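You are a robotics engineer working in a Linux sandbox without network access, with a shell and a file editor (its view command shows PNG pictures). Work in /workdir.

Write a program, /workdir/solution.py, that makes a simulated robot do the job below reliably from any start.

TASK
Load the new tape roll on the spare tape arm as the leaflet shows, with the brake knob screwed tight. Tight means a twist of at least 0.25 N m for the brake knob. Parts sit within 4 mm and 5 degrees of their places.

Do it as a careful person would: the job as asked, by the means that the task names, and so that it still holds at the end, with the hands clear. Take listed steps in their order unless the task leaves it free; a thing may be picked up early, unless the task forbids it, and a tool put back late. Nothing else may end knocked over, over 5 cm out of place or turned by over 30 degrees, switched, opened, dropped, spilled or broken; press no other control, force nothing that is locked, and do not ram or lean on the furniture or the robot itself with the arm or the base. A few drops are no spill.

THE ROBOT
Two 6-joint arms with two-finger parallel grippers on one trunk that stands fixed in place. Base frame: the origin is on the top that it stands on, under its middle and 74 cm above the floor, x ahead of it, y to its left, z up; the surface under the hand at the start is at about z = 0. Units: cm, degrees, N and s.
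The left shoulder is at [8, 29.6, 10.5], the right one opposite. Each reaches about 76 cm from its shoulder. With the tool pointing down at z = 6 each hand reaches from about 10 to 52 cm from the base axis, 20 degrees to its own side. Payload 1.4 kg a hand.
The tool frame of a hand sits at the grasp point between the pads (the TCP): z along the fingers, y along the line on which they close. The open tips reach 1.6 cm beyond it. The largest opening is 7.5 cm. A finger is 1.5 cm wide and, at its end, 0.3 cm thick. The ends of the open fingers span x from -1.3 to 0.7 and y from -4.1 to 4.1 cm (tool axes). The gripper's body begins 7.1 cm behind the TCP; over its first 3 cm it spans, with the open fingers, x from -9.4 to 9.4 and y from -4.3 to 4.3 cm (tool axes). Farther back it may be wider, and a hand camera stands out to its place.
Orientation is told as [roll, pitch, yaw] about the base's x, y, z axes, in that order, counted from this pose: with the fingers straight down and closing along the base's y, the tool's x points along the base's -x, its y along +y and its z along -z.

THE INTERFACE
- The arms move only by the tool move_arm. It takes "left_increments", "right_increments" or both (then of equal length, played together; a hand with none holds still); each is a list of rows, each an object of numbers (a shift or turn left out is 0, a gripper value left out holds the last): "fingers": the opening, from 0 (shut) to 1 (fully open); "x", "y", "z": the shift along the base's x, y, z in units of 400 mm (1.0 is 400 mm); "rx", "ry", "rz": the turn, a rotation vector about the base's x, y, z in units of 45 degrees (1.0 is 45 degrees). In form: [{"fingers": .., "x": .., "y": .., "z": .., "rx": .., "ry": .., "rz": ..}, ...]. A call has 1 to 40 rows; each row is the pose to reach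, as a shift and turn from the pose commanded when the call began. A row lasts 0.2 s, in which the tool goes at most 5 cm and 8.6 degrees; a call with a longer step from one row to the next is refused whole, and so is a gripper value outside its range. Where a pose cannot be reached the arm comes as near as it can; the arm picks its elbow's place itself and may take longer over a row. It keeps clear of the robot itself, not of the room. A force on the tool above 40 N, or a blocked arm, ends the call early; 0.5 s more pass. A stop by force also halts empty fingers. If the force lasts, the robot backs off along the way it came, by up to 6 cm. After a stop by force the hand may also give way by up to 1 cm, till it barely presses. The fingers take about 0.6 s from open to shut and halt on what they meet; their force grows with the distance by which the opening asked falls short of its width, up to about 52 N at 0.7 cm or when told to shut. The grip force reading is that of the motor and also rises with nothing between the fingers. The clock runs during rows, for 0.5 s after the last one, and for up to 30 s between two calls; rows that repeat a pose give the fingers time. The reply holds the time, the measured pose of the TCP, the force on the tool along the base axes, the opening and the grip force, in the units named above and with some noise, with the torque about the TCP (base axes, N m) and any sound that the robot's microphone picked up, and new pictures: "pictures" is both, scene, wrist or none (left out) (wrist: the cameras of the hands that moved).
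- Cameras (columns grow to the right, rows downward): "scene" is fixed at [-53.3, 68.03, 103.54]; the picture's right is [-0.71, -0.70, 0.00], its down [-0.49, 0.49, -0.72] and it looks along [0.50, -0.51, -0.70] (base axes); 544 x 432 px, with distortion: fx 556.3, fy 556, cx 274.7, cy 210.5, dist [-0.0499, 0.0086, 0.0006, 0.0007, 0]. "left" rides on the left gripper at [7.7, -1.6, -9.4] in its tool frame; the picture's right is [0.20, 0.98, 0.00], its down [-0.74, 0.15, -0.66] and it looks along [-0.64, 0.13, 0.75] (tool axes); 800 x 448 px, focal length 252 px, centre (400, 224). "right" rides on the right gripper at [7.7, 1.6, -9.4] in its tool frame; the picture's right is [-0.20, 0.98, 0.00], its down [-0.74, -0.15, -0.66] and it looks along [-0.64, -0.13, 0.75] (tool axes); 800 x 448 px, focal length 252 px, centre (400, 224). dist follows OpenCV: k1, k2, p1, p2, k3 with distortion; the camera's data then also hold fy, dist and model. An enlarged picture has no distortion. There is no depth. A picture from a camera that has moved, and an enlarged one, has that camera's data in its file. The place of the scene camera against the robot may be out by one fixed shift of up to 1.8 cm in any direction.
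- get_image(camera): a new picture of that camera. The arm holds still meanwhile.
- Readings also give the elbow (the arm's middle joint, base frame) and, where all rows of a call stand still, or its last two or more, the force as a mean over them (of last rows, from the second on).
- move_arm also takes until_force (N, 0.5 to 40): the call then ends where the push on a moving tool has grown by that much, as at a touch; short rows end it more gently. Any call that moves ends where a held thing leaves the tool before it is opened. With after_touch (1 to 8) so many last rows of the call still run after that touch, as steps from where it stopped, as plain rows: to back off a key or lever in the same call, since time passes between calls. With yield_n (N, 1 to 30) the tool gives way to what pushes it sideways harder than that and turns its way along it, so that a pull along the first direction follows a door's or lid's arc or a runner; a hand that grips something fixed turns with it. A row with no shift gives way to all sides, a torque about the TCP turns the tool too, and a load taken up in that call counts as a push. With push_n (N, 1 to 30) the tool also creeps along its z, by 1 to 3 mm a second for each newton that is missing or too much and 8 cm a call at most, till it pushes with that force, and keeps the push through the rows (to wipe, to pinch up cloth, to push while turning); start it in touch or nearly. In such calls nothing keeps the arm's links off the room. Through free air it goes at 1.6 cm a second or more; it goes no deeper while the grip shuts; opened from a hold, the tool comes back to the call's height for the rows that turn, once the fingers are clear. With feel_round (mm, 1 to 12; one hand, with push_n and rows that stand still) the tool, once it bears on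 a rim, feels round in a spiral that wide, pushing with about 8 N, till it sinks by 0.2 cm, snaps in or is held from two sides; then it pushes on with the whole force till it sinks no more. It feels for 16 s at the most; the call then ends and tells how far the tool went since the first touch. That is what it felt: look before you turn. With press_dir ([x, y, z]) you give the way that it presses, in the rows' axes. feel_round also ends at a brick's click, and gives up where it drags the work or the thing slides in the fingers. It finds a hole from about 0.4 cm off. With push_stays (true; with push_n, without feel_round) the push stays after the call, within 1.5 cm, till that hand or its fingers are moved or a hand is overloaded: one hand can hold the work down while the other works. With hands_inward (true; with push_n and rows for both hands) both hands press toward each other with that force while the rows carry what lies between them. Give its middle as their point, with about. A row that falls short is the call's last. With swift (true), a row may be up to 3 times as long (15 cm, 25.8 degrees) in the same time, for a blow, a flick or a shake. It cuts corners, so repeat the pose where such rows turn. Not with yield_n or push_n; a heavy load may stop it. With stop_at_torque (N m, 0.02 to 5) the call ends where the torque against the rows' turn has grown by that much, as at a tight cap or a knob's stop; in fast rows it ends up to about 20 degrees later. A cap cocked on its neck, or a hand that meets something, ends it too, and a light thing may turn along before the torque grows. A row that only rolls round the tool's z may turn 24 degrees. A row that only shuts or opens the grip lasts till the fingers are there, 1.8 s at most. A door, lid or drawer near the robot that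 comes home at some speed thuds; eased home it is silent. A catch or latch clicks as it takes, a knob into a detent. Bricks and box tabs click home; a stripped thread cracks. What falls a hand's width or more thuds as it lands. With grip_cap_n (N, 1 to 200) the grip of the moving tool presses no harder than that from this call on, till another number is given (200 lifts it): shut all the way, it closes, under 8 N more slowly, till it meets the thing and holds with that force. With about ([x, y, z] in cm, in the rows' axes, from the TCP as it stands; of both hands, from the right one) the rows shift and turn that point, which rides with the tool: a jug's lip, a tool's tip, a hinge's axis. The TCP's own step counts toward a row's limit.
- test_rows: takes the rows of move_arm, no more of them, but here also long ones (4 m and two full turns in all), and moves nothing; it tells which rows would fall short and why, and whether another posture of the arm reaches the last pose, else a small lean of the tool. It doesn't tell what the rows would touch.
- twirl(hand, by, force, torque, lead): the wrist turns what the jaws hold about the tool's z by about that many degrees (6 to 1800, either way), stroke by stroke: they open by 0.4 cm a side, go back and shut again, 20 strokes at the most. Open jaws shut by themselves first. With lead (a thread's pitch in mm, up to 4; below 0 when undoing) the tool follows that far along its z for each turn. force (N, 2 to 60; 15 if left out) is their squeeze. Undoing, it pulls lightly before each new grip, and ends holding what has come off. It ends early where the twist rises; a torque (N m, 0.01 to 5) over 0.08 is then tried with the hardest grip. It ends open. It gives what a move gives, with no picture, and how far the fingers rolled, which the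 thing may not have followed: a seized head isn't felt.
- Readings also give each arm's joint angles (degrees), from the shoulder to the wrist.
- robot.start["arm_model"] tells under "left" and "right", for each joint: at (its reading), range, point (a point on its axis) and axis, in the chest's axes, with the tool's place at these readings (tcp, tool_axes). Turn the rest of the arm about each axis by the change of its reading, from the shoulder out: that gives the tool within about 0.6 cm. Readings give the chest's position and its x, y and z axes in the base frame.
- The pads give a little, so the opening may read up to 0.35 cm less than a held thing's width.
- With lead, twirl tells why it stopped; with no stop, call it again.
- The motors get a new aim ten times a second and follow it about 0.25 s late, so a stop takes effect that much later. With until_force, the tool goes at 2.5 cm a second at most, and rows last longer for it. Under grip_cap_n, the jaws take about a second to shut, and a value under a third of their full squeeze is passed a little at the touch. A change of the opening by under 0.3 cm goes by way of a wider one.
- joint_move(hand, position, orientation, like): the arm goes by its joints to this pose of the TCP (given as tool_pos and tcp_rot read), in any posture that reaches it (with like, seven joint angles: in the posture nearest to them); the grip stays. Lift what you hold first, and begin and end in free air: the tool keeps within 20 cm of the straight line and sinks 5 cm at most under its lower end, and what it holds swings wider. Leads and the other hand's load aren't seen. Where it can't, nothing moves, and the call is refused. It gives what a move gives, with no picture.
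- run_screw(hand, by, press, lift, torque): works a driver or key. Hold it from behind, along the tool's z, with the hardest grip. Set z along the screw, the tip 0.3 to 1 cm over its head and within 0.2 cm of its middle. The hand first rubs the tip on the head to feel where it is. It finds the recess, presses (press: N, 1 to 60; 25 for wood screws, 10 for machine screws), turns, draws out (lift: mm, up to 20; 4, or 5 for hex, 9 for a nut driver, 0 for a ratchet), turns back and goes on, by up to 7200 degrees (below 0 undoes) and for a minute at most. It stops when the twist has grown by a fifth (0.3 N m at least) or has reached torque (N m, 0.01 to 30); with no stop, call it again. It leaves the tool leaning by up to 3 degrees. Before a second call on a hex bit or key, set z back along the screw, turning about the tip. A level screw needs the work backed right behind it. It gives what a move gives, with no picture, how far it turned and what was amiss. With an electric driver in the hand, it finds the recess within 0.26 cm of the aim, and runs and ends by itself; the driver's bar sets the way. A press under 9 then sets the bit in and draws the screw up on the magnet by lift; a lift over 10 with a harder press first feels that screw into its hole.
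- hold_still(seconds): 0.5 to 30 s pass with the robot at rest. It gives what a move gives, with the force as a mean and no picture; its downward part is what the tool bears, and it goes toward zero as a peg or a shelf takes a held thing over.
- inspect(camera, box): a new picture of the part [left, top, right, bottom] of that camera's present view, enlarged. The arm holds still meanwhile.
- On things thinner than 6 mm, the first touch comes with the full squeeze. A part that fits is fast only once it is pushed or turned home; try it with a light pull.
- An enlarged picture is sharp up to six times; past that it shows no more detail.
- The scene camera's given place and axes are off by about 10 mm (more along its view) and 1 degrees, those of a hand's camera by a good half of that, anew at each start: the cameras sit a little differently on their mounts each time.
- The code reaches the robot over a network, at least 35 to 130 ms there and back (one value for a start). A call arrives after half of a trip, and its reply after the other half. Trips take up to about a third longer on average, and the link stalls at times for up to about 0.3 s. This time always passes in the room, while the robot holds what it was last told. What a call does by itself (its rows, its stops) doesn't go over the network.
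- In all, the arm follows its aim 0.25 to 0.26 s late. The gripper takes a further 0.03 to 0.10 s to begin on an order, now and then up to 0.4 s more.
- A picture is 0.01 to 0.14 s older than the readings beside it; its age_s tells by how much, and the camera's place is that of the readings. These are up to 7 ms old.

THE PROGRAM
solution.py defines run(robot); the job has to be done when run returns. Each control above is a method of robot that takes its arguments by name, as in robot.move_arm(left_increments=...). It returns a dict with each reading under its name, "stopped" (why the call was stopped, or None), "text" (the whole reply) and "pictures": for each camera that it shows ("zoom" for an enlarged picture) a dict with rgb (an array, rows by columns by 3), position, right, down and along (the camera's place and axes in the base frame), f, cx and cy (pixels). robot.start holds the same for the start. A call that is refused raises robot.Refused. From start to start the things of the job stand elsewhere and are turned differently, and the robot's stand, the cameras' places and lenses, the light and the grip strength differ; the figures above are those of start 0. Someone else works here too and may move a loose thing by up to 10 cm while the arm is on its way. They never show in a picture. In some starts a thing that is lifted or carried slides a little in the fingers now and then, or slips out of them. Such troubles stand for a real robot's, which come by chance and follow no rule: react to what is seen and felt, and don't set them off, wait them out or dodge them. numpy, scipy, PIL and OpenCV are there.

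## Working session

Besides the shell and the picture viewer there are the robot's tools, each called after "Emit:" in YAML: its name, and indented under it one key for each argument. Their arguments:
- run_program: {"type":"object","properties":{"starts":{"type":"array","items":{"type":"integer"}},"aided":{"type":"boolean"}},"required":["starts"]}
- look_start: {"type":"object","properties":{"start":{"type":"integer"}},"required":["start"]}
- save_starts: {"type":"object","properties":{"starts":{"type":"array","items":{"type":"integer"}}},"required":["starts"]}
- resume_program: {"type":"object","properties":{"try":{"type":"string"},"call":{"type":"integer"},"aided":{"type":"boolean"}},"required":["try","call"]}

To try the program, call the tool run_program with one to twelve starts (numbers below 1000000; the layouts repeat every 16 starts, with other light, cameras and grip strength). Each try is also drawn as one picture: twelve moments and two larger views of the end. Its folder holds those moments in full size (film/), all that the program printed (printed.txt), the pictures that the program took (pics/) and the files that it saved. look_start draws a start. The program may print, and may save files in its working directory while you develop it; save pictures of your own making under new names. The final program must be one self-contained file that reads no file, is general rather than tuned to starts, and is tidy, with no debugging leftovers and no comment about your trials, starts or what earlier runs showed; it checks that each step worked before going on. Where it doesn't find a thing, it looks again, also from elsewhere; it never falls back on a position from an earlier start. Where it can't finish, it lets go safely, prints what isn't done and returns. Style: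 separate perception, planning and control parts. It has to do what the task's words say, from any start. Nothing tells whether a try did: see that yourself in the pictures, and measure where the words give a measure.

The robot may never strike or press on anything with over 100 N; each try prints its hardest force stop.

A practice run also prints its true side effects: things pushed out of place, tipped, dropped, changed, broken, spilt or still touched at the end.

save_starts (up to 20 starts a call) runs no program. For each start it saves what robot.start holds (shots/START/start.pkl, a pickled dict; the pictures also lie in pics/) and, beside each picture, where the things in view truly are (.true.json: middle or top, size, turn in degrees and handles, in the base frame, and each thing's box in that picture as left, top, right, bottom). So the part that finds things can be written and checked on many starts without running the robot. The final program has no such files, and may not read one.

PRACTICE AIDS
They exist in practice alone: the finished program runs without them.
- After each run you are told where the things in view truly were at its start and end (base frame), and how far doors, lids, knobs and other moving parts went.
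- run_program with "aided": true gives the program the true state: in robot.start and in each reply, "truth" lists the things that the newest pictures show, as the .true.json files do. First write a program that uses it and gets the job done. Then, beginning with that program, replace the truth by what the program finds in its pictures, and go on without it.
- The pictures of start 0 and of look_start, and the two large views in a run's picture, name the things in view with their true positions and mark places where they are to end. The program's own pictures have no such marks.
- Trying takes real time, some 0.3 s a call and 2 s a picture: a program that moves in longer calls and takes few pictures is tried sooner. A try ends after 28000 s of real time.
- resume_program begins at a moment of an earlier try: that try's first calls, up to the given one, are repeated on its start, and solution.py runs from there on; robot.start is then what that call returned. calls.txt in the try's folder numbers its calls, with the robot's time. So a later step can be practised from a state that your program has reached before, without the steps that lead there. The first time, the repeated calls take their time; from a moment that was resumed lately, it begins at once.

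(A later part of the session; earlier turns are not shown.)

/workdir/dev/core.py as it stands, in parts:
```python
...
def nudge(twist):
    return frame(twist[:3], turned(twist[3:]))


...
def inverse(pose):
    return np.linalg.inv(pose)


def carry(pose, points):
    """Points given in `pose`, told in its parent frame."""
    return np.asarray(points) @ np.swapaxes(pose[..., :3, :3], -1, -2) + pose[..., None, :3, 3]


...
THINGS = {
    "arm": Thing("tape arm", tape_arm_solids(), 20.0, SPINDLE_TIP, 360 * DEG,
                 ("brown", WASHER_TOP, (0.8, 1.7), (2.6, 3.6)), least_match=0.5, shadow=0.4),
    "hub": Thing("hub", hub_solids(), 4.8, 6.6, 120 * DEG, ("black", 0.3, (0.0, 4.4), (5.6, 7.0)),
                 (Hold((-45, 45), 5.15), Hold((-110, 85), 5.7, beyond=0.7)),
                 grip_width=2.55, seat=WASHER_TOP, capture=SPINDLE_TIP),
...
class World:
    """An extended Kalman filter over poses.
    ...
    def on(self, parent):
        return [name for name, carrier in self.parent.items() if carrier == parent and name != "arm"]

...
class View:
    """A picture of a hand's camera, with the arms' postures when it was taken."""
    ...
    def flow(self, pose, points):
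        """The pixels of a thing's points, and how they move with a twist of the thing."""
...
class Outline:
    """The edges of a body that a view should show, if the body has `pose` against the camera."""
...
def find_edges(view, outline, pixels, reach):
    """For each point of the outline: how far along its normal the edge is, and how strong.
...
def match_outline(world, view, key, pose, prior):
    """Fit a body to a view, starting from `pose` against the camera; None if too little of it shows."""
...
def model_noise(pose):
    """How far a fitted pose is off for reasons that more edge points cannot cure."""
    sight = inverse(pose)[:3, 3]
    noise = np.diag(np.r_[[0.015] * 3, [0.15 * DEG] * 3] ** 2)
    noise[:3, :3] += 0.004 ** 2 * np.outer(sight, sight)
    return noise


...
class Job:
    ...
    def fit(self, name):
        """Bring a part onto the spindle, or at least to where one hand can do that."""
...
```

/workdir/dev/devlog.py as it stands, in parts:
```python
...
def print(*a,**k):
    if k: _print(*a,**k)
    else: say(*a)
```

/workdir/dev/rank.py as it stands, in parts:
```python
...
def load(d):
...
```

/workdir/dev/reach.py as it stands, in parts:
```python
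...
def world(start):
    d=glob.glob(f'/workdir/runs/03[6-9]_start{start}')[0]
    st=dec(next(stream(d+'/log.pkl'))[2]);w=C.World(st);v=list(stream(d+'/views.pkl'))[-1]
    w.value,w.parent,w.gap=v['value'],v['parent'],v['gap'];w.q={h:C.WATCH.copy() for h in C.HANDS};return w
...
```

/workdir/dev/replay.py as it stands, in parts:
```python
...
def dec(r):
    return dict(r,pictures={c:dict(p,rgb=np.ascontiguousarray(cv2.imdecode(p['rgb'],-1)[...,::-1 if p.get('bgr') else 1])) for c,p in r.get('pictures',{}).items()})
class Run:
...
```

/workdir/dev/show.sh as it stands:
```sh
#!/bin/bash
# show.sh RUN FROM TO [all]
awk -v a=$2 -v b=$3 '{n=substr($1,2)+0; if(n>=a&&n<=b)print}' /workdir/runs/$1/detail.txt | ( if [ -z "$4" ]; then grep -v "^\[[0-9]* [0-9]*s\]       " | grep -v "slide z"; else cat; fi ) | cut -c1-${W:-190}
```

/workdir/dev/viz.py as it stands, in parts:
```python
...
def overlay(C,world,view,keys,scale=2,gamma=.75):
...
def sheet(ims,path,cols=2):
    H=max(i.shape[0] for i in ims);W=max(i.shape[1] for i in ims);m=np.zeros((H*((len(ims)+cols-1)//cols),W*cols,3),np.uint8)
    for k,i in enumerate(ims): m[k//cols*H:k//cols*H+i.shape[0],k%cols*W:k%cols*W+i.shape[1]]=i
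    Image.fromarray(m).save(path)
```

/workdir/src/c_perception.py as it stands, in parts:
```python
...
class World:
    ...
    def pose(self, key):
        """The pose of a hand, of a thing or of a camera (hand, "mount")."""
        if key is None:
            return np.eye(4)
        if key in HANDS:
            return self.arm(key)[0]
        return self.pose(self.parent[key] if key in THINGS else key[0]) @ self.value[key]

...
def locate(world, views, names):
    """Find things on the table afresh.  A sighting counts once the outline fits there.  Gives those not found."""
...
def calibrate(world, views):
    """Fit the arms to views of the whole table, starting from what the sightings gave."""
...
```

```bash
cd /workdir && bash dev/show.sh 042_start348 20 130 all | head -170
```

```text
[30 48s]       left x1.0 roll True n249 q0.94 [-0.37  0.49 -1.15] [0.87 2.87 0.14]
[30 48s]       left x1.0 disc True n91 q0.93 [0.58 0.48 1.08] [-0.84  0.14 -0.36]
[30 48s]       left x1.0 arm True n242 q0.81 [0.13 0.06 0.13] [-0.56  0.1  24.  ]
[30 48s]       left x1.0 hub True n34 q0.99 [-0.45 -0.76 -0.18] [ 0.19 -0.21  0.93]
[30 48s]       right x1.0 knob True n68 q0.80 [ 0.28  0.57 -0.12] [ 0.14  0.05 15.41]
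[30 48s]       left x1.0 hub True n79 q0.98 [-0.02  0.14  1.07] [-0.64  0.23  1.55]
[30 48s]       left x1.0 disc True n23 q0.99 [ 0.13  0.4  -0.05] [ 0.02 -0.08 -0.03]
[30 48s]       left x1.0 arm True n49 q0.90 [ 0.9   0.29 -0.09] [ 0.03  0.01 -0.33]
[30 48s]       left x1.0 hub True n65 q0.86 [-0.12  0.1  -0.17] [ 0.18 -0.06 -0.09]
[30 48s]       left x1.0 disc True n92 q0.94 [-0.16 -0.34 -0.33] [ 0.06 -0.2   0.04]
[30 48s]       left x1.0 arm True n139 q0.60 [ 0.14  0.02 -0.1 ] [-0.32  0.1   0.14]
[30 48s]       left x1.0 hub True n71 q0.85 [ 0.02  0.03 -0.13] [0.28 0.3  0.22]
[30 48s]       left x1.0 roll True n60 q0.95 [-0.41 -0.67 -0.62] [-0.42  0.19  0.06]
[30 48s]       left x1.0 disc True n78 q0.96 [-0.02  0.   -0.24] [0.35 0.02 0.01]
[30 48s]       left x1.0 arm False n240 q0.47 [-0.05  0.11  0.17] [-0.03  0.03  0.23]
[30 48s]       left x1.0 hub True n34 q0.98 [ 0.04  0.05 -0.03] [0.12 0.07 0.13]
[30 48s]       left x1.0 knob True n86 q0.82 [-0.34  0.09 -0.12] [-0.03  0.03  0.18]
[30 48s]       left x1.0 roll True n230 q0.91 [0.36 0.23 0.04] [ 0.11 -0.25  0.39]
[30 48s]       left x1.0 roll True n247 q0.93 [-0.39  0.41 -0.23] [0.33 0.44 0.05]
[30 48s]       right x1.0 roll True n171 q0.87 [-0.01  0.2   0.63] [ 1.1   0.41 -0.04]
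[30 48s]       right x1.0 disc True n99 q0.93 [ 0.08 -0.42  0.41] [-0.17  0.14  0.12]
[30 48s]       right x1.0 arm True n113 q0.54 [-0.24  0.04  0.2 ] [-0.01 -0.43  0.22]
[30 48s]       right x1.0 hub True n79 q0.96 [-0.02 -0.14  0.36] [-0.29  0.41 -1.09]
[30 48s]       right x1.0 knob True n73 q0.81 [-0.04  0.07 -0.05] [-0.02 -0.03  0.12]
[30 48s]       right x1.0 disc True n89 q0.89 [ 0.17 -0.09 -0.49] [-0.3  -0.25 -0.13]
[30 48s]       right x1.0 arm False n184 q0.48 [-0.02 -0.18  0.09] [-0.02  0.18 -0.28]
[30 48s]       right x1.0 hub True n53 q0.98 [-0.06  0.04  0.02] [-0.08  0.06 -0.18]
[30 48s]       right x1.0 knob True n72 q0.78 [ 0.02  0.07 -0.19] [-0.05  0.1   0.11]
[30 48s]       right x1.0 disc True n77 q0.84 [ 0.08 -0.01 -0.24] [-0.3  -0.01 -0.11]
[30 48s]       right x1.0 arm False n157 q0.47 [ 0.01 -0.18  0.09] [ 0.04  0.2  -0.16]
[30 48s]       right x1.0 hub True n77 q0.78 [ 0.02 -0.02  0.11] [-0.09 -0.    0.02]
[30 48s]       right x1.0 knob True n57 q0.79 [ 0.01  0.15 -0.16] [-0.03  0.03 -0.1 ]
[30 48s]       right x1.0 disc True n22 q0.97 [ 0.1  -0.07  0.01] [-0.07 -0.02 -0.06]
[30 48s]       right x1.0 arm True n25 q0.55 [-0.05  0.15 -0.28] [ 0.07  0.52 -0.21]
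[30 48s]       right x1.0 hub True n74 q0.75 [ 0.04 -0.15  0.2 ] [0.03 0.04 0.19]
[30 48s]       left x1.0 hub True n77 q0.98 [-0.21 -0.07  0.34] [-0.15  0.21  1.41]
[30 48s]       left x1.0 disc True n23 q0.99 [ 0.11  0.15 -0.02] [ 0.02 -0.05 -0.01]
[30 48s]       left x1.0 arm True n49 q0.90 [ 0.03  0.   -0.09] [ 0.02  0.08 -0.02]
[30 48s]       left x1.0 hub True n65 q0.86 [0.13 0.15 0.02] [-0.09 -0.17 -0.25]
[30 48s]       left x1.0 disc True n92 q0.94 [-0.04 -0.2   0.02] [-0.03  0.07  0.04]
[30 48s]       left x1.0 arm True n139 q0.60 [ 0.13  0.04 -0.01] [-0.23  0.07  0.18]
[30 48s]       left x1.0 hub True n71 q0.85 [0.03 0.05 0.04] [0.03 0.22 0.09]
[30 48s]       left x1.0 roll True n60 q0.95 [-0.39 -0.08 -0.46] [-0.24  0.15  0.07]
[30 48s]       left x1.0 disc True n78 q0.96 [-0.06 -0.01 -0.09] [ 0.2   0.04 -0.03]
[30 48s]       left x1.0 arm False n240 q0.48 [0.04 0.11 0.17] [-0.12  0.07  0.16]
[30 48s]       left x1.0 hub True n34 q0.99 [0.06 0.09 0.05] [0.03 0.02 0.09]
[30 48s]       left x1.0 knob True n86 q0.82 [-0.07 -0.04 -0.09] [-0.02  0.02  0.04]
[30 48s]       left x1.0 roll True n230 q0.92 [0.31 0.18 0.12] [ 0.18 -0.2   0.16]
[30 48s]       left x1.0 roll True n246 q0.93 [-0.35  0.36 -0.18] [0.31 0.38 0.1 ]
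[30 48s]       right x1.0 roll True n171 q0.86 [-0.07  0.34 -0.08] [0.41 0.12 0.08]
[30 48s]       right x1.0 disc True n99 q0.93 [-0.06 -0.13  0.01] [-0.01  0.12 -0.05]
[30 48s]       right x1.0 arm True n114 q0.56 [-0.26  0.03  0.2 ] [ 0.04 -0.32  0.27]
[30 48s]       right x1.0 hub True n78 q0.97 [-0.01 -0.11  0.19] [-0.16  0.25 -1.13]
[30 48s]       right x1.0 knob True n73 q0.82 [-0.04  0.06 -0.05] [-0.   -0.    0.12]
[30 48s]       right x1.0 disc True n90 q0.90 [ 0.13 -0.05 -0.27] [-0.16 -0.16 -0.07]
[30 48s]       right x1.0 arm False n184 q0.47 [-0.04 -0.19  0.18] [ 0.04  0.09 -0.21]
[30 48s]       right x1.0 hub True n52 q0.98 [-0.05 -0.    0.03] [-0.03  0.08 -0.15]
[30 48s]       right x1.0 knob True n72 q0.79 [ 0.02  0.06 -0.11] [-0.    0.03  0.1 ]
[30 48s]       right x1.0 disc True n77 q0.84 [ 0.04  0.02 -0.06] [-0.09  0.02 -0.05]
[30 48s]       right x1.0 arm False n156 q0.48 [ 0.01 -0.21  0.21] [ 0.08  0.05 -0.09]
[30 48s]       right x1.0 hub True n77 q0.79 [ 0.01 -0.05  0.12] [-0.    0.02 -0.01]
[30 48s]       right x1.0 knob True n54 q0.79 [ 0.    0.13 -0.09] [ 0.01 -0.03 -0.07]
[30 48s]       right x1.0 disc True n22 q0.97 [ 0.06 -0.02  0.05] [-0.   -0.   -0.04]
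[30 48s]       right x1.0 arm True n26 q0.57 [-0.03  0.14 -0.2 ] [ 0.02  0.24 -0.13]
[30 48s]       right x1.0 hub True n74 q0.75 [ 0.02 -0.14  0.18] [ 0.02 -0.01  0.08]
[30 48s] arm@None [-0.   0.   6.1] lean 0.0
[30 48s] hub@None [ -9.92 -24.8    3.3 ] lean 0.1 | truth [22.8, -4.9, 3.3] 0
[30 48s] roll@None [-9.44 26.94  2.4 ] lean 0.1 | truth [22.2, 46.6, 2.4] 0
[30 48s] disc@None [-14.55  -9.37   1.  ] lean 0.1 | truth [17.9, 10.4, 1.0] 0
[30 48s] knob@None [-8.    7.01  1.18] lean 0.0 | truth [24.1, 26.9, 1.2] 0
[30 48s] spindle [32.53 19.77 -0.  ] -1.0835097860985483
[30 48s] > fit  hub
[30 48s] > take  <hub left t20 s1 a-64>
[30 48s] > reach_for  <hub left t20 s1 a-64>
[33 66s]       left x1.0 hub True n113 q0.71 [-0.07 -0.06  0.42] [-0.44  0.23  0.34]
[34 66s]       left x2.1 hub True n111 q0.92 [0.   0.06 0.1 ] [ 0.16  0.12 -7.97]
[38 73s]       left x1.8 hub True n112 q0.93 [-0.04  0.02  0.14] [-0.05  0.16 -0.19]
[39 74s] < reach_for  hub@None [ -9.92 -24.76   3.3 ] lean 0.2 | truth [22.8, -4.9, 3.3] 0
[41 77s]     slide z 8.93 lag [-0.17  0.24 -0.76] [0.95 0.45 0.14] F [-1.2, 0.9, -3.2] M [-0.01, -0.02, 0.0] gap 2.48
[42 79s]     slide z 11.80 lag [-0.03  0.12 -1.1 ] [1.34 0.67 0.04] F [0.1, 0.6, -2.9] M [-0.05, -0.01, -0.03] gap 2.48
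[43 82s] > study_load  left
[44 82s]       left x1.8 hub True n95 q0.94 [-0.07  0.03  0.04] [ 0.2   0.09 -0.21]
[44 82s] < study_load  hub@left [-10.74 -23.07   8.71] lean 1.8 | truth [22.0, -3.1, 8.6] 2
[44 82s] < take  hub@left [-10.74 -23.07   8.71] lean 1.8 | truth [22.0, -3.1, 8.6] 2
[44 82s] > mount  <hub left t20 s1 a-21>
[48 96s]       right x1.0 roll True n198 q0.70 [-0.55  0.2  -0.25] [-0.39  0.15  0.38]
[48 96s]       right x1.0 disc True n100 q0.87 [ 0.06 -0.17  0.23] [-0.25 -0.19  0.02]
[48 96s]       right x1.0 arm True n143 q0.50 [ 0.01 -0.01  0.11] [-0.27 -0.26  0.03]
[48 96s]       right x1.0 hub True n115 q0.79 [0.1  0.02 0.13] [-0.35 -0.33  0.2 ]
[48 96s]       right x1.0 knob True n86 q0.88 [ 0.05  0.14 -0.04] [-0.01 -0.   -0.01]
[48 96s] > study_load  left right
[49 96s]       left x1.8 hub True n95 q0.94 [ 0.   -0.02 -0.03] [ 0.12  0.09 -0.02]
[50 96s]       right x2.9 hub True n116 q0.74 [-0.03 -0.    0.01] [-0.31 -0.24 -0.16]
[50 96s] < study_load  hub@left [ 0.02  0.07 17.38] lean 1.0 | truth [32.1, 20.1, 17.2] 1
[50 96s] > line_up  <hub left t20 s1 a-21> 12.799999999999999
[51 98s]     slide z 19.84 lag [-0.05  0.02  0.11] [0.41 0.03 0.2 ] F [0.4, -1.0, 2.3] M [0.05, 0.01, 0.02] gap 2.48
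[53 101s]       left x3.1 arm False n75 q0.33 [-0.04  0.02  0.32] [-0.01 -0.11  0.13]
[54 101s]       right x2.9 arm False n133 q0.48 [-0.06  0.08 -0.02] [-0.24  0.09  0.04]
[54 101s] > study_load  left right
[55 101s]       left x1.8 hub True n95 q0.93 [-0.    0.   -0.01] [0.23 0.15 0.02]
[56 101s]       right x2.9 hub True n114 q0.75 [-0.03  0.03 -0.  ] [-0.25 -0.28 -0.08]
[56 101s] < study_load  hub@left [-0.01  0.02 16.06] lean 0.2 | truth [32.1, 20.1, 15.9] 0
[57 102s]     slide z 19.72 lag [-0.    0.01 -0.04] [0.18 0.08 0.16] F [1.6, -0.9, -0.5] M [0.02, 0.0, 0.07] gap 2.48
[59 105s]       left x3.2 arm False n69 q0.29 [-0.05 -0.05  0.16] [-0.14 -0.03  0.09]
[60 105s]       right x2.9 arm True n133 q0.50 [-0.02  0.07 -0.01] [-0.25  0.1   0.04]
[60 105s] > study_load  left right
[61 105s]       left x1.8 hub True n95 q0.94 [-0.  0.  0.] [0.17 0.16 0.03]
[62 105s]       right x2.9 hub True n114 q0.77 [ 0.04 -0.01  0.02] [-0.32 -0.25 -0.03]
[62 105s] < study_load  hub@left [ 0.08 -0.03 16.11] lean 0.2 | truth [32.2, 20.1, 16.0] 1
[62 105s] < line_up  hub@left [ 0.08 -0.03 16.11] lean 0.2 | truth [32.2, 20.1, 16.0] 1
[62 105s] > lower  <hub left t20 s1 a-21> [32.51 19.78  3.1 ] l0 0.9
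[63 107s]     slide z 19.22 lag [-0.13  0.01  0.16] [ 0.11  0.32 -0.14] F [2.6, -0.8, 1.8] M [0.05, 0.13, -0.05] gap 2.48
[64 108s]     slide z 19.20 lag [-0.22  0.02  0.83] [-0.32 -0.57 -0.18] F [2.5, -0.1, 6.8] M [0.08, 0.19, -0.01] gap 2.48
[64 108s] > study_load  left
[65 108s]       left x1.8 hub True n95 q0.93 [-0.    0.01  0.  ] [0.26 0.15 0.03]
[65 108s] < study_load  hub@left [-0.18  0.01 15.54] lean 0.5 | truth [32.0, 20.1, 15.4] 1
[67 115s]     slide z 19.21 lag [-0.1   0.01  0.68] [-0.28 -0.6   0.09] F [1.7, -0.5, 4.6] M [0.06, 0.12, 0.07] gap 2.48
[68 117s]     slide z 19.19 lag [-0.11  0.02  1.36] [-0.58 -1.44  0.08] F [0.6, -0.9, 9.6] M [0.04, 0.22, 0.0] gap 2.48
[68 117s] > study_load  left
[69 117s]       left x1.8 hub True n96 q0.94 [-0.    0.07  0.  ] [0.61 0.11 0.03]
[69 117s] < study_load  hub@left [-0.05  0.01 15.55] lean 1.0 | truth [32.0, 20.1, 15.4] 1
[71 123s]     slide z 19.19 lag [ 0.08 -0.03  0.69] [-0.14 -1.24  0.27] F [0.4, -1.9, 3.8] M [0.07, 0.12, 0.04] gap 2.48
[72 125s]     slide z 19.18 lag [ 0.03 -0.01  1.38] [-0.52 -2.06  0.22] F [1.3, -1.5, 9.7] M [0.02, 0.16, 0.01] gap 2.48
[72 125s] > study_load  left
[73 125s]       left x1.8 hub True n96 q0.93 [0.   0.05 0.  ] [0.44 0.02 0.05]
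[73 125s] < study_load  hub@left [ 0.15 -0.02 15.55] lean 1.7 | truth [32.3, 20.0, 15.5] 2
[73 125s] < lower  hub@left [ 0.15 -0.02 15.55] lean 1.7 | truth [32.3, 20.0, 15.5] 2
[74 127s]     slide z 20.29 lag [-0.11  0.05 -0.04] [ 0.12 -0.44  0.37] F [-2.4, -0.2, -2.7] M [0.02, -0.04, 0.03] gap 2.48
[74 127s] > line_up  <hub left t20 s1 a-21> 12.799999999999999
[75 128s]     slide z 20.21 lag [-0.14  0.04  0.47] [ 0.14 -0.33  0.38] F [2.3, -0.7, 1.7] M [0.03, 0.1, -0.01] gap 2.48
[77 131s]       left x3.2 arm False n76 q0.38 [-0.27 -0.04  0.24] [-0.03  0.13  0.02]
[78 131s]       right x2.9 arm False n132 q0.48 [ 0.03  0.06 -0.03] [-0.24  0.06 -0.04]
[78 131s] > study_load  left right
[79 131s]       left x1.8 hub True n96 q0.94 [ 0.  0. -0.] [ 0.02 -0.03  0.04]
[80 131s]       right x2.9 hub True n115 q0.77 [ 0.06 -0.03  0.03] [-0.4  -0.34 -0.06]
[80 131s] < study_load  hub@left [-0.04 -0.01 16.13] lean 0.4 | truth [32.1, 20.1, 16.0] 1
[81 133s]     slide z 19.78 lag [-0.05 -0.01  0.03] [-0.1  -0.33  0.29] F [-1.6, 0.8, -2.3] M [-0.01, -0.03, 0.01] gap 2.48
[83 135s]       left x3.2 arm False n74 q0.35 [-0.01 -0.01  0.28] [-0.03 -0.15  0.11]
[84 135s]       right x2.9 arm False n132 q0.47 [ 0.05  0.02 -0.04] [-0.27  0.06 -0.04]
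[84 135s] > study_load  left right
[85 135s]       left x1.8 hub True n95 q0.93 [-0.    0.01  0.01] [0.16 0.07 0.04]
[86 135s]       right x2.9 hub True n115 q0.77 [ 0.01  0.02 -0.02] [-0.23 -0.12 -0.08]
[86 135s] < study_load  hub@left [ 0.06  0.05 16.09] lean 0.1 | truth [32.2, 20.1, 15.9] 0
[87 137s]     slide z 19.74 lag [ 0.03 -0.02 -0.01] [0.06 0.03 0.08] F [-0.3, -1.0, -0.7] M [0.0, 0.03, -0.02] gap 2.48
[89 140s]       left x3.2 arm False n66 q0.34 [-0.16 -0.01  0.13] [-0.09  0.1   0.09]
[90 140s]       right x2.9 arm False n132 q0.50 [ 0.04  0.06 -0.05] [-0.26  0.03 -0.02]
[90 140s] > study_load  left right
[91 140s]       left x1.8 hub True n95 q0.94 [-0.  0.  0.] [0.18 0.08 0.05]
[92 140s]       right x2.9 hub True n116 q0.79 [-0.02 -0.    0.04] [-0.27 -0.17 -0.16]
[92 140s] < study_load  hub@left [-0.03 -0.   16.14] lean 0.1 | truth [32.1, 20.1, 16.0] 0
[93 141s]     slide z 19.77 lag [-0.04 -0.03  0.04] [-0.    0.03 -0.3 ] F [0.6, -0.8, 0.1] M [0.02, 0.01, -0.01] gap 2.48
[95 144s]       left x3.2 arm False n66 q0.33 [-0.15 -0.06  0.13] [-0.12  0.08  0.06]
[96 144s]       right x2.9 arm False n132 q0.48 [ 0.02  0.05 -0.05] [-0.25  0.06 -0.04]
[96 144s] > study_load  left right
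[97 144s]       left x1.8 hub True n95 q0.94 [-0.   -0.01 -0.01] [0.13 0.1  0.06]
[98 144s]       right x2.9 hub True n116 q0.78 [ 0.02 -0.02  0.02] [-0.16 -0.16 -0.06]
[98 144s] < study_load  hub@left [ 0.02  0.04 16.11] lean 0.2 | truth [32.2, 20.1, 16.0] 0
[98 144s] < line_up  hub@left [ 0.02  0.04 16.11] lean 0.2 | truth [32.2, 20.1, 16.0] 0
[98 144s] > lower  <hub left t20 s1 a-21> [32.5  19.79  3.1 ] l0 0.9
[99 146s]     slide z 19.20 lag [-0.1   0.05  0.15] [0.1  0.34 0.1 ] F [1.9, -0.8, 3.6] M [0.01, 0.15, -0.02] gap 2.48
[100 147s]     slide z 19.19 lag [-0.2   0.08  0.84] [-0.24 -0.58  0.1 ] F [0.7, -1.6, 6.7] M [0.02, 0.14, 0.01] gap 2.48
[100 147s] > study_load  left
[101 147s]       left x1.8 hub True n95 q0.93 [-0.    0.01 -0.  ] [0.09 0.1  0.05]
[101 147s] < study_load  hub@left [-0.16  0.08 15.55] lean 0.6 | truth [32.0, 20.2, 15.4] 1
[103 154s]     slide z 19.19 lag [-0.12  0.03  0.68] [-0.06 -0.63  0.12] F [0.9, -0.6, 4.3] M [0.04, 0.15, -0.01] gap 2.48
[104 156s]     slide z 19.17 lag [-0.16  0.02  1.36] [-0.39 -1.57  0.12] F [1.9, -0.6, 10.2] M [0.05, 0.25, 0.0] gap 2.48
[104 156s] > study_load  left
[105 156s]       left x1.8 hub True n96 q0.93 [0.   0.08 0.01] [0.83 0.04 0.05]
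[105 156s] < study_load  hub@left [-0.09  0.02 15.54] lean 0.8 | truth [32.0, 20.2, 15.4] 1
[107 162s]     slide z 19.19 lag [ 0.05 -0.06  0.69] [-0.17 -1.07 -0.04] F [0.9, -1.0, 3.1] M [0.03, 0.05, -0.02] gap 2.48
```

View /workdir/runs/042_start348/film.png

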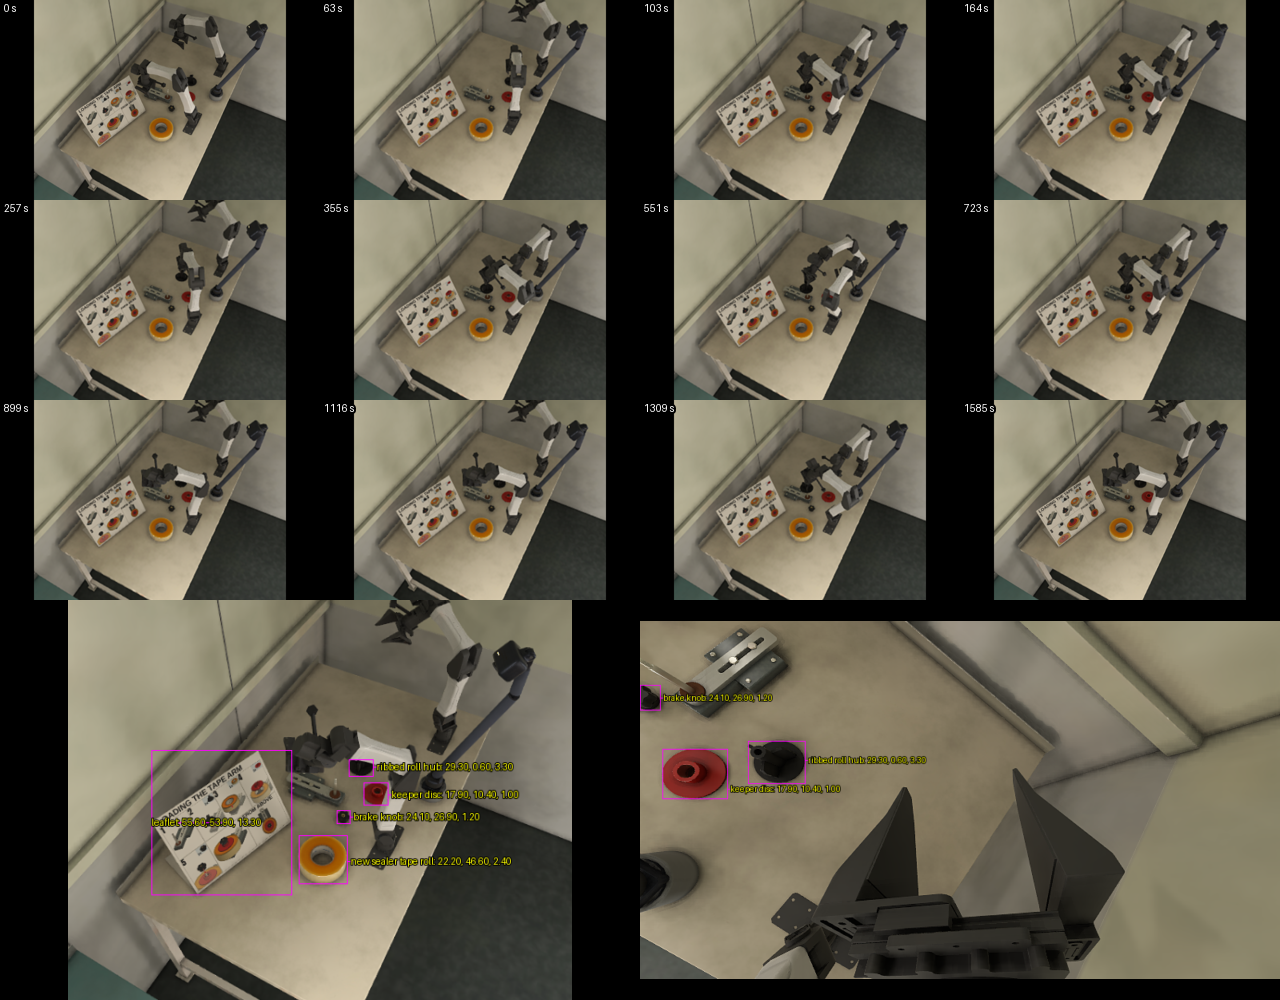

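```bash
cd /workdir/dev && python - <<'EOF'
from replay import *
R=Run('042_start348')
print([(v['n'],v['hand'],v['key'],round(v['q_'],2)) for v in R.views if v['key']=='arm'][:60])
EOF
python replay.py 042_start348 /workdir/tmp/o1.png 48 53 54 60; cat viz.py
```

```text
[(30, 'left', 'arm', np.float64(0.81)), (30, 'left', 'arm', np.float64(0.9)), (30, 'left', 'arm', np.float64(0.6)), (30, 'left', 'arm', np.float64(0.47)), (30, 'right', 'arm', np.float64(0.54)), (30, 'right', 'arm', np.float64(0.48)), (30, 'right', 'arm', np.float64(0.47)), (30, 'right', 'arm', np.float64(0.55)), (30, 'left', 'arm', np.float64(0.9)), (30, 'left', 'arm', np.float64(0.6)), (30, 'left', 'arm', np.float64(0.48)), (30, 'right', 'arm', np.float64(0.56)), (30, 'right', 'arm', np.float64(0.47)), (30, 'right', 'arm', np.float64(0.48)), (30, 'right', 'arm', np.float64(0.57)), (48, 'right', 'arm', np.float64(0.5)), (53, 'left', 'arm', np.float64(0.33)), (54, 'right', 'arm', np.float64(0.48)), (59, 'left', 'arm', np.float64(0.29)), (60, 'right', 'arm', np.float64(0.5)), (77, 'left', 'arm', np.float64(0.38)), (78, 'right', 'arm', np.float64(0.48)), (83, 'left', 'arm', np.float64(0.35)), (84, 'right', 'arm', np.float64(0.47)), (89, 'left', 'arm', np.float64(0.34)), (90, 'right', 'arm', np.float64(0.5)), (95, 'left', 'arm', np.float64(0.33)), (96, 'right', 'arm', np.float64(0.48)), (113, 'left', 'arm', np.float64(0.35)), (114, 'right', 'arm', np.float64(0.47)), (119, 'left', 'arm', np.float64(0.35)), (120, 'right', 'arm', np.float64(0.48)), (125, 'left', 'arm', np.float64(0.38)), (126, 'right', 'arm', np.float64(0.46)), (131, 'left', 'arm', np.float64(0.38)), (132, 'right', 'arm', np.float64(0.49)), (149, 'left', 'arm', np.float64(0.45)), (150, 'right', 'arm', np.float64(0.48)), (155, 'left', 'arm', np.float64(0.45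)), (156, 'right', 'arm', np.float64(0.46)), (161, 'left', 'arm', np.float64(0.45)), (162, 'right', 'arm', np.float64(0.48)), (167, 'left', 'arm', np.float64(0.45)), (168, 'right', 'arm', np.float64(0.48)), (188, 'left', 'arm', np.float64(0.73)), (202, 'left', 'arm', np.float64(0.88)), (217, 'right', 'arm', np.float64(0.33)), (222, 'left', 'arm', np.float64(0.56)), (223, 'right', 'arm', np.float64(0.2)), (228, 'left', 'arm', np.float64(0.52)), (229, 'right', 'arm', np.float64(0.21)), (246, 'left', 'arm', np.float64(0.62)), (247, 'right', 'arm', np.float64(0.26)), (265, 'left', 'arm', np.float64(0.64)), (266, 'right', 'arm', np.float64(0.25)), (283, 'left', 'arm', np.float64(0.81)), (284, 'right', 'arm', np.float64(0.21)), (306, 'left', 'arm', np.float64(0.65)), (320, 'right', 'arm', np.float64(0.45)), (335, 'left', 'arm', np.float64(0.68))]
import numpy as np, cv2
from PIL import Image
def overlay(C,world,view,keys,scale=2,gamma=.75):
    im=cv2.resize((255*np.clip(view.rgb/255,0,1)**gamma).astype(np.uint8),None,fx=scale,fy=scale,interpolation=cv2.INTER_CUBIC)
    for key in keys:
        pose=C.inverse(world.pose(view.camera))@world.pose(key)
        o=C.Outline(world,view,key,pose)
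        if not len(o): continue
        px,_=view.flow(pose,o.points)
        tol=.45+.015*view.focal/np.median(C.carry(pose,o.points)[:,2])
        off,st=C.find_edges(view,o,px,2*tol)
        for q,a,b in zip(px,off,st):
            cv2.circle(im,tuple((q*scale*8-4).astype(int)),9,(0,255,0) if b>.25 and abs(a)<tol else (255,255,0) if b>.25 else (255,0,255),-1,cv2.LINE_AA,3)
    return im
def sheet(ims,path,cols=2):
    H=max(i.shape[0] for i in ims);W=max(i.shape[1] for i in ims);m=np.zeros((H*((len(ims)+cols-1)//cols),W*cols,3),np.uint8)
    for k,i in enumerate(ims): m[k//cols*H:k//cols*H+i.shape[0],k%cols*W:k%cols*W+i.shape[1]]=i
    Image.fromarray(m).save(path)
```

View /workdir/tmp/o1.png

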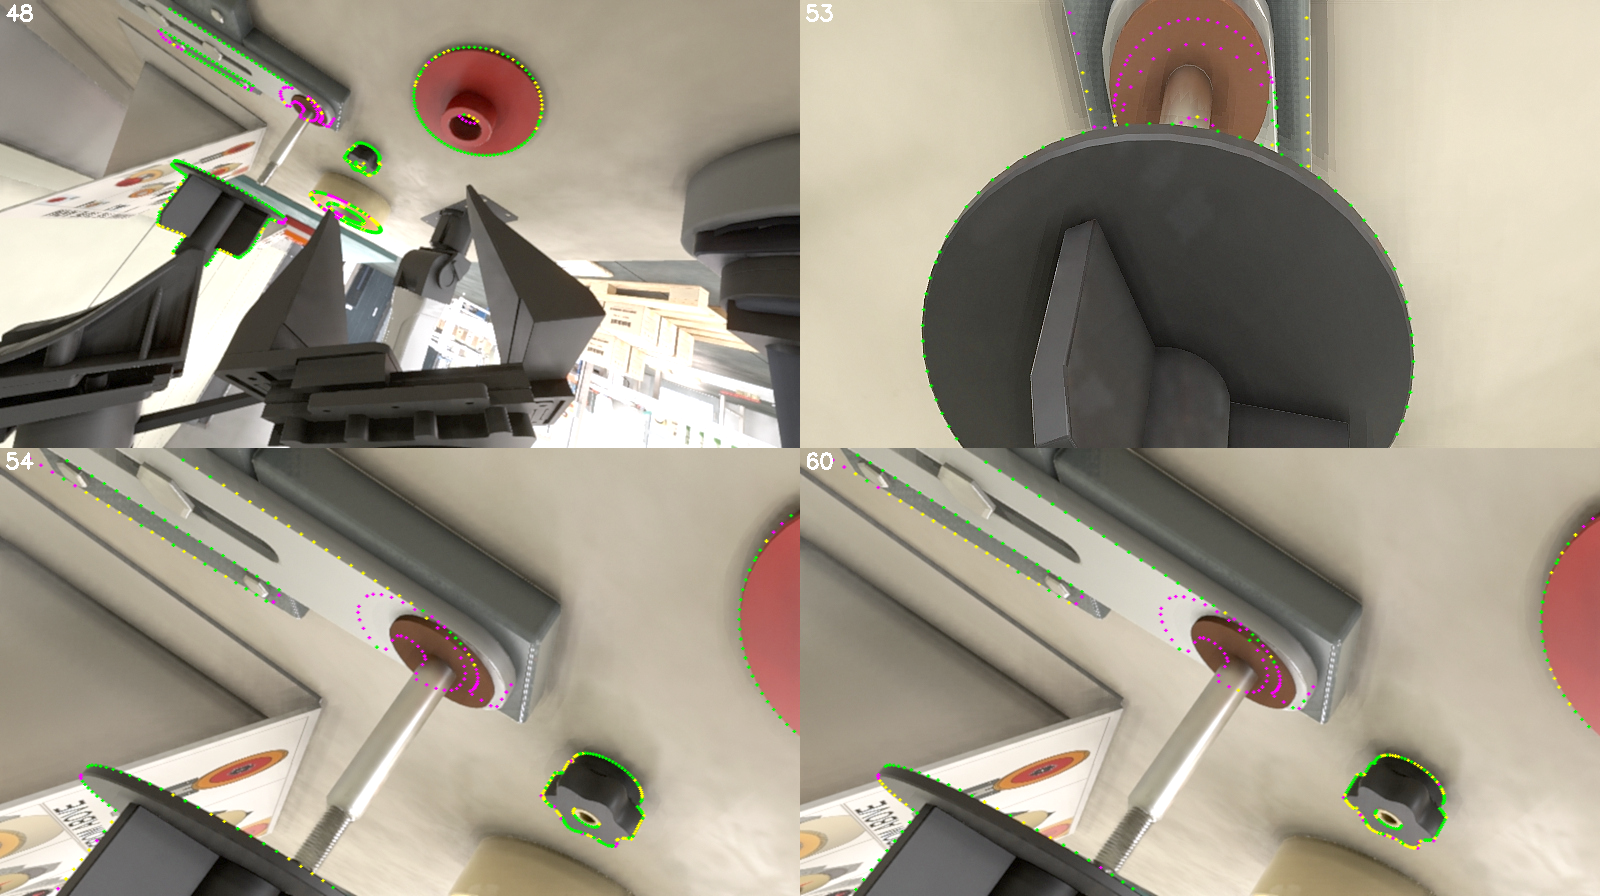

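```bash
cd /workdir/dev && sed -n '/^class Outline/,/^def find_edges/p' ../src/c_perception.py | tail -32; cat > t6.py <<'EOF'
from rank import *
from viz import *
w,views,T=load('/workdir/runs/042_start348');C.locate(w,views,('roll','disc','arm','hub','knob'))
print(w.pose('arm')[:2,3],w.pose('hub')[:2,3],w.pose('knob')[:2,3])
ims=[];orig=C.track
def tr(world,view,key,any_turn=False):
    if key=='arm': a=overlay(C,world,view,['arm'],2)
    q=orig(world,view,key,any_turn)
    if key=='arm' and q is not None:
        print(views.index(view),q,(world.pose('arm')-world.pose('hub'))[:2,3])
        if len(ims)<4: ims.extend([a,overlay(C,world,view,['arm'],2)])
    return q
C.track=tr;C.calibrate(w,views)
sheet([cv2.resize(i,None,fx=.6,fy=.6,interpolation=cv2.INTER_AREA) for i in ims],'/workdir/tmp/o1.png')
EOF
OMP_NUM_THREADS=1 python t6.py
```

```text
    def __len__(self):
        return len(self.points)


def search_outline(view, outline, pose, prior):
    """The twist, within the prior, that lays the outline best on the picture's edges."""
    some = np.linspace(0, len(outline) - 1, min(len(outline), 110)).astype(int)
    pixels, flow = view.flow(pose, outline.points[some])
    normals, weights = outline.normals[some], outline.weights[some]
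    across, along = ((n[:, :, None] * weights[:, None, :]).reshape(-1, 6).astype(np.float32)
                     for n in (normals, normals[:, ::-1] * (1, -1)))
    root = np.linalg.cholesky(prior + 1e-10 * np.eye(6))
    _, effect, mix = np.linalg.svd((flow @ root).reshape(-1, 6) / np.sqrt(len(some)), full_matrices=False)
    basis = root @ mix.T
    flow = (flow @ basis).reshape(-1, 6)
    random = np.random.default_rng(0)
    tries = random.normal(size=(int(np.clip(60 * effect[0], 200, 2000)), 6)) * 1.4
    tries[0] = 0
    for blur in [b for b in (9, 6, 6, 4, 4) if b < effect[0] / 2.5] + [2.5, 2.5, 1.5, 1.5]:
        at = pixels + (tries @ flow.T).reshape(len(tries), -1, 2)
        whole = np.clip(at, 0, view.size - 1).astype(int)
        slope = view.slope(blur)[whole[..., 1], whole[..., 0]]
        match = np.einsum("tpc,pc->tp", slope, across) - np.abs(np.einsum("tpc,pc->tp", slope, along))
        score = (np.clip(match, -0.1, 0.6) * view.inside(at, 0)).mean(1) * 120 - (tries ** 2).sum(1) / 2
        best = tries[np.argsort(-score)[:12]]
        spread = np.minimum(0.6, 0.8 * blur / np.maximum(effect, 1e-6))
        tries = np.vstack([best, np.repeat(best, 25, 0) + random.normal(size=(300, 6)) * spread])
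    return basis @ best[0]


def find_edges(view, outline, pixels, reach):
[30.98 20.  ] [22.38 -4.73] [24.14 26.97]
1 0.9060257334934964 [ 9.39 24.46]
2 0.5830452652243635 [ 9.66 24.77]
3 0.0 [ 9.95 24.73]
6 0.5666539586265025 [ 9.93 24.78]
7 0.0 [ 9.89 24.84]
8 0.0 [ 9.84 24.85]
9 0.5233389074106021 [ 9.81 24.85]
1 0.9087438927709289 [ 9.87 24.8 ]
2 0.6061828052274215 [ 9.82 24.77]
3 0.0 [ 9.95 24.77]
6 0.5561441797442921 [ 9.84 24.82]
7 0.0 [ 9.83 24.87]
8 0.0 [ 9.83 24.86]
9 0.5118843192694235 [ 9.81 24.86]
```

View /workdir/tmp/o1.png

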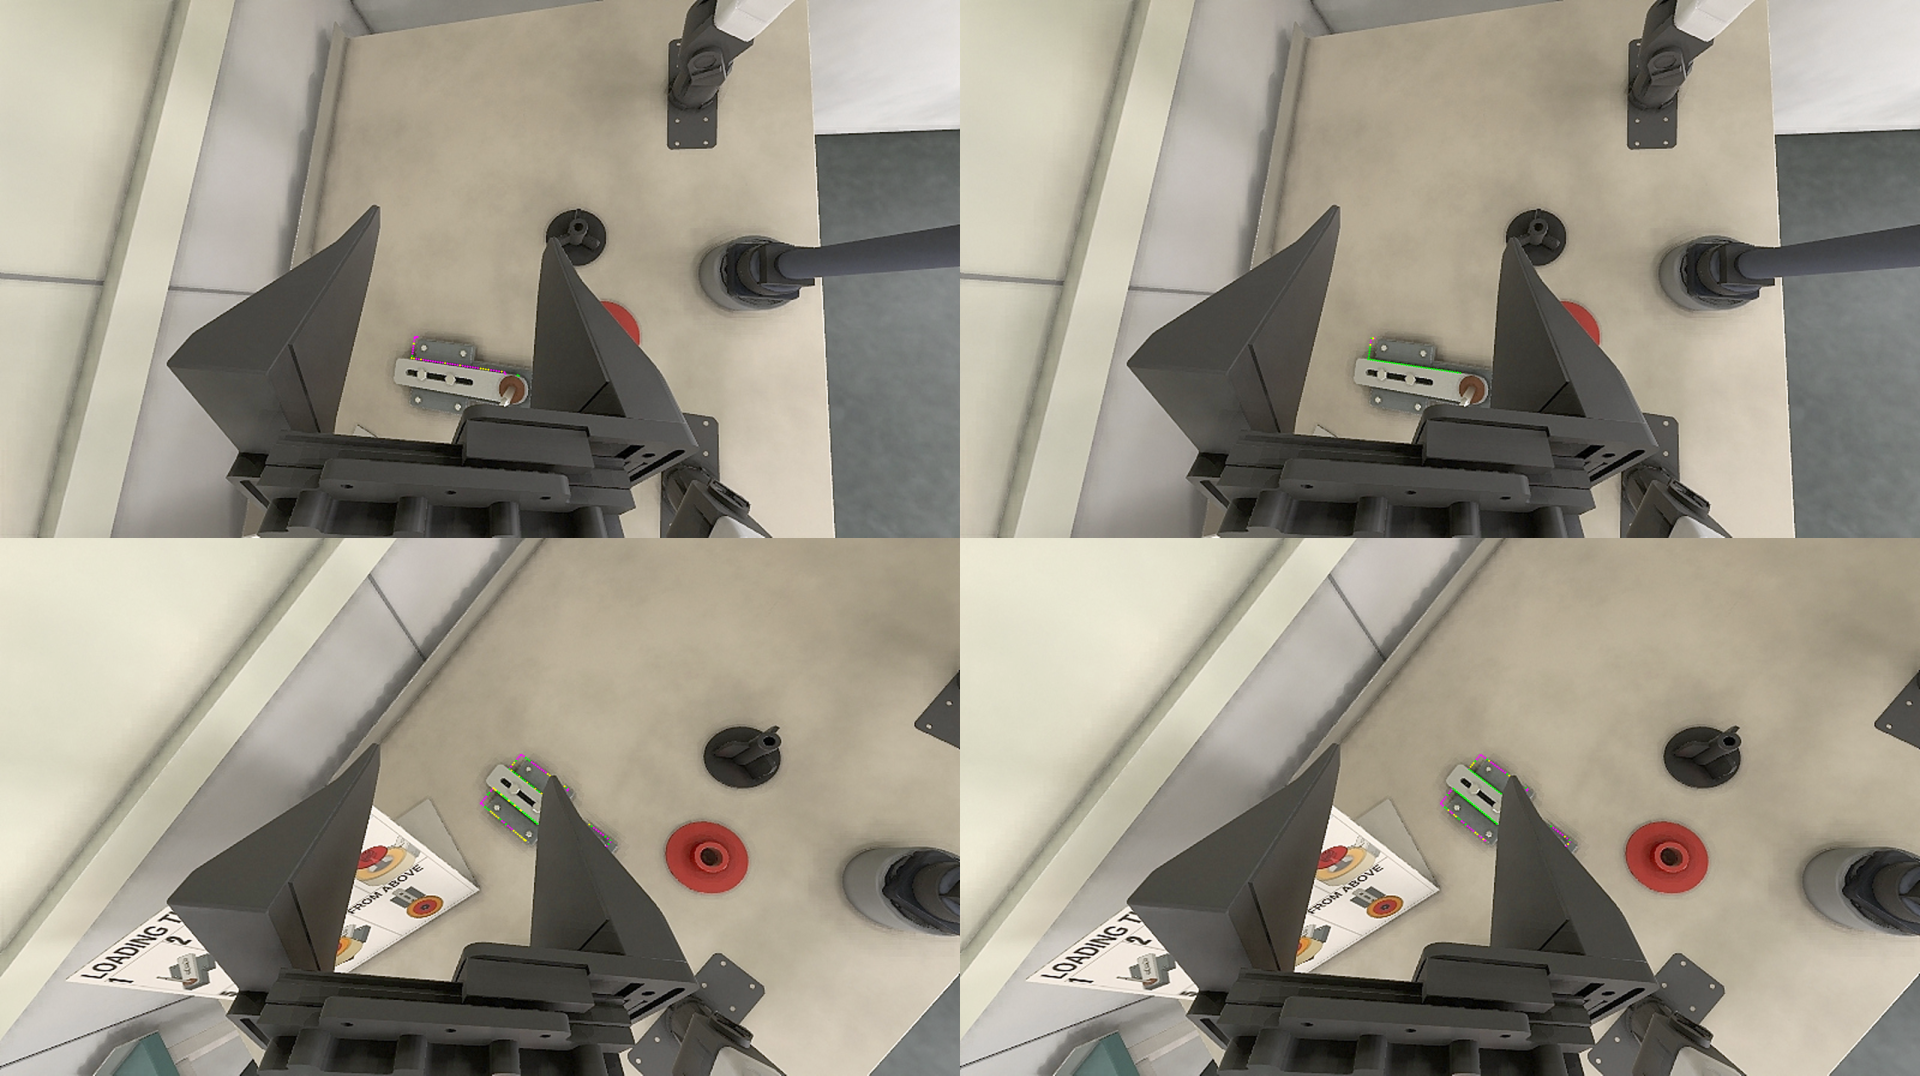

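```bash
cd /workdir/dev && cat > t7.py <<'EOF'
from replay import *
import glob,os
WASHER=C.THINGS['arm'].solids[4]
def shares(w,v,pose):
    o=C.Outline(w,v,'arm',pose)
    if len(o)<20: return None
    px,_=v.flow(pose,o.points);tol=.45+.015*v.focal/np.median(C.carry(pose,o.points)[:,2])
    off,st=C.find_edges(v,o,px,2*tol);fit=(st>.25)*np.exp(-(off/tol)**2/4);m=o.owners==WASHER
    return len(o),fit.mean(),m.sum(),fit[m].mean() if m.any() else np.nan
def one(d):
    R=Run(d);out=[]
    for v in R.views:
        if v['key']!='arm' or v['n']<=30 or R.log[v['n']][0] not in('get_image','inspect'): continue
        w=C.World(R.start);w.value,w.parent,w.q,w.gap=v['value'],v['parent'],v['q'],v['gap']
        p=list(dec(R.log[v['n']][2])['pictures'].values())[0];V=C.View(v['hand'],p,None,v['tint'])
        pose=C.inverse(w.pose(V.camera))@w.pose('arm');m=C.match_outline(w,V,'arm',pose,C.model_noise(pose)+np.diag([.02,.02,.02,0,0,0]))
        s=m and shares(w,V,pose@C.nudge(m.twist))
        if s: out.append((d,v['n'],V.focal/251.6,len(w.on('arm')),v['q_'],*s))
    return out
if __name__=='__main__':
    from multiprocessing import Pool
    ds=[os.path.basename(d) for p in ('040','042','034') for d in sorted(glob.glob(f'/workdir/runs/{p}*'))]
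    O=sum(Pool(2).map(one,ds),[]);pickle.dump(O,open('/workdir/tmp/armfits.pkl','wb'))
    for bad in (0,1):
      A=np.array([o[2:] for o in O if (o[0]=='042_start348')==bad])
      for zoom in (0,1):
        for name,s in (('washer',A[:,5]>=10),('none',A[:,5]<10)):
            B=A[s&((A[:,0]>1.1)==zoom)]
            if len(B): print(bad,zoom,name,len(B),'q',np.percentile(B[:,2],[0,2,10,50,90,100]).round(2),'n',np.percentile(B[:,3],[0,10,50,90]),'washer',np.nanpercentile(B[:,6],[0,2,10,50,90,100]).round(2))
EOF
time OMP_NUM_THREADS=1 python t7.py 2>&1 | tail
```

```text
0 0 washer 79 q [0.68 0.71 0.74 0.81 0.86 0.9 ] n [ 47.  121.6 177.  246.2] washer [0.68 0.7  0.79 0.91 0.97 0.98]
0 0 none 211 q [0.33 0.48 0.61 0.8  0.91 0.99] n [20. 29. 50. 95.] washer [0.97 0.97 0.97 0.97 0.97 0.97]
0 1 washer 80 q [0.58 0.66 0.78 0.84 0.9  0.96] n [ 69.   88.9 108.  167.1] washer [0.8  0.81 0.86 0.95 0.97 0.99]
0 1 none 309 q [0.33 0.51 0.63 0.78 0.94 1.  ] n [20.  24.8 35.  53. ] washer [0.94 0.95 0.95 0.98 0.99 0.99]
1 0 washer 15 q [0.25 0.27 0.34 0.48 0.6  0.68] n [ 63.   95.  125.  263.2] washer [0.03 0.04 0.06 0.09 0.8  0.94]
1 0 none 12 q [0.33 0.38 0.55 0.76 0.88 0.9 ] n [ 24.   30.9  54.5 124.5] washer [0.   0.   0.01 0.05 0.1  0.11]
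1 1 washer 86 q [0.19 0.2  0.21 0.38 0.61 0.69] n [ 47.  66. 110. 214.] washer [0.   0.03 0.05 0.09 0.19 0.96]
1 1 none 21 q [0.52 0.54 0.62 0.78 0.83 0.84] n [21. 23. 42. 89.] washer [0.   0.   0.   0.   0.31 0.34]
real	0m32.555s
user	0m56.463s
sys	0m4.331s
```

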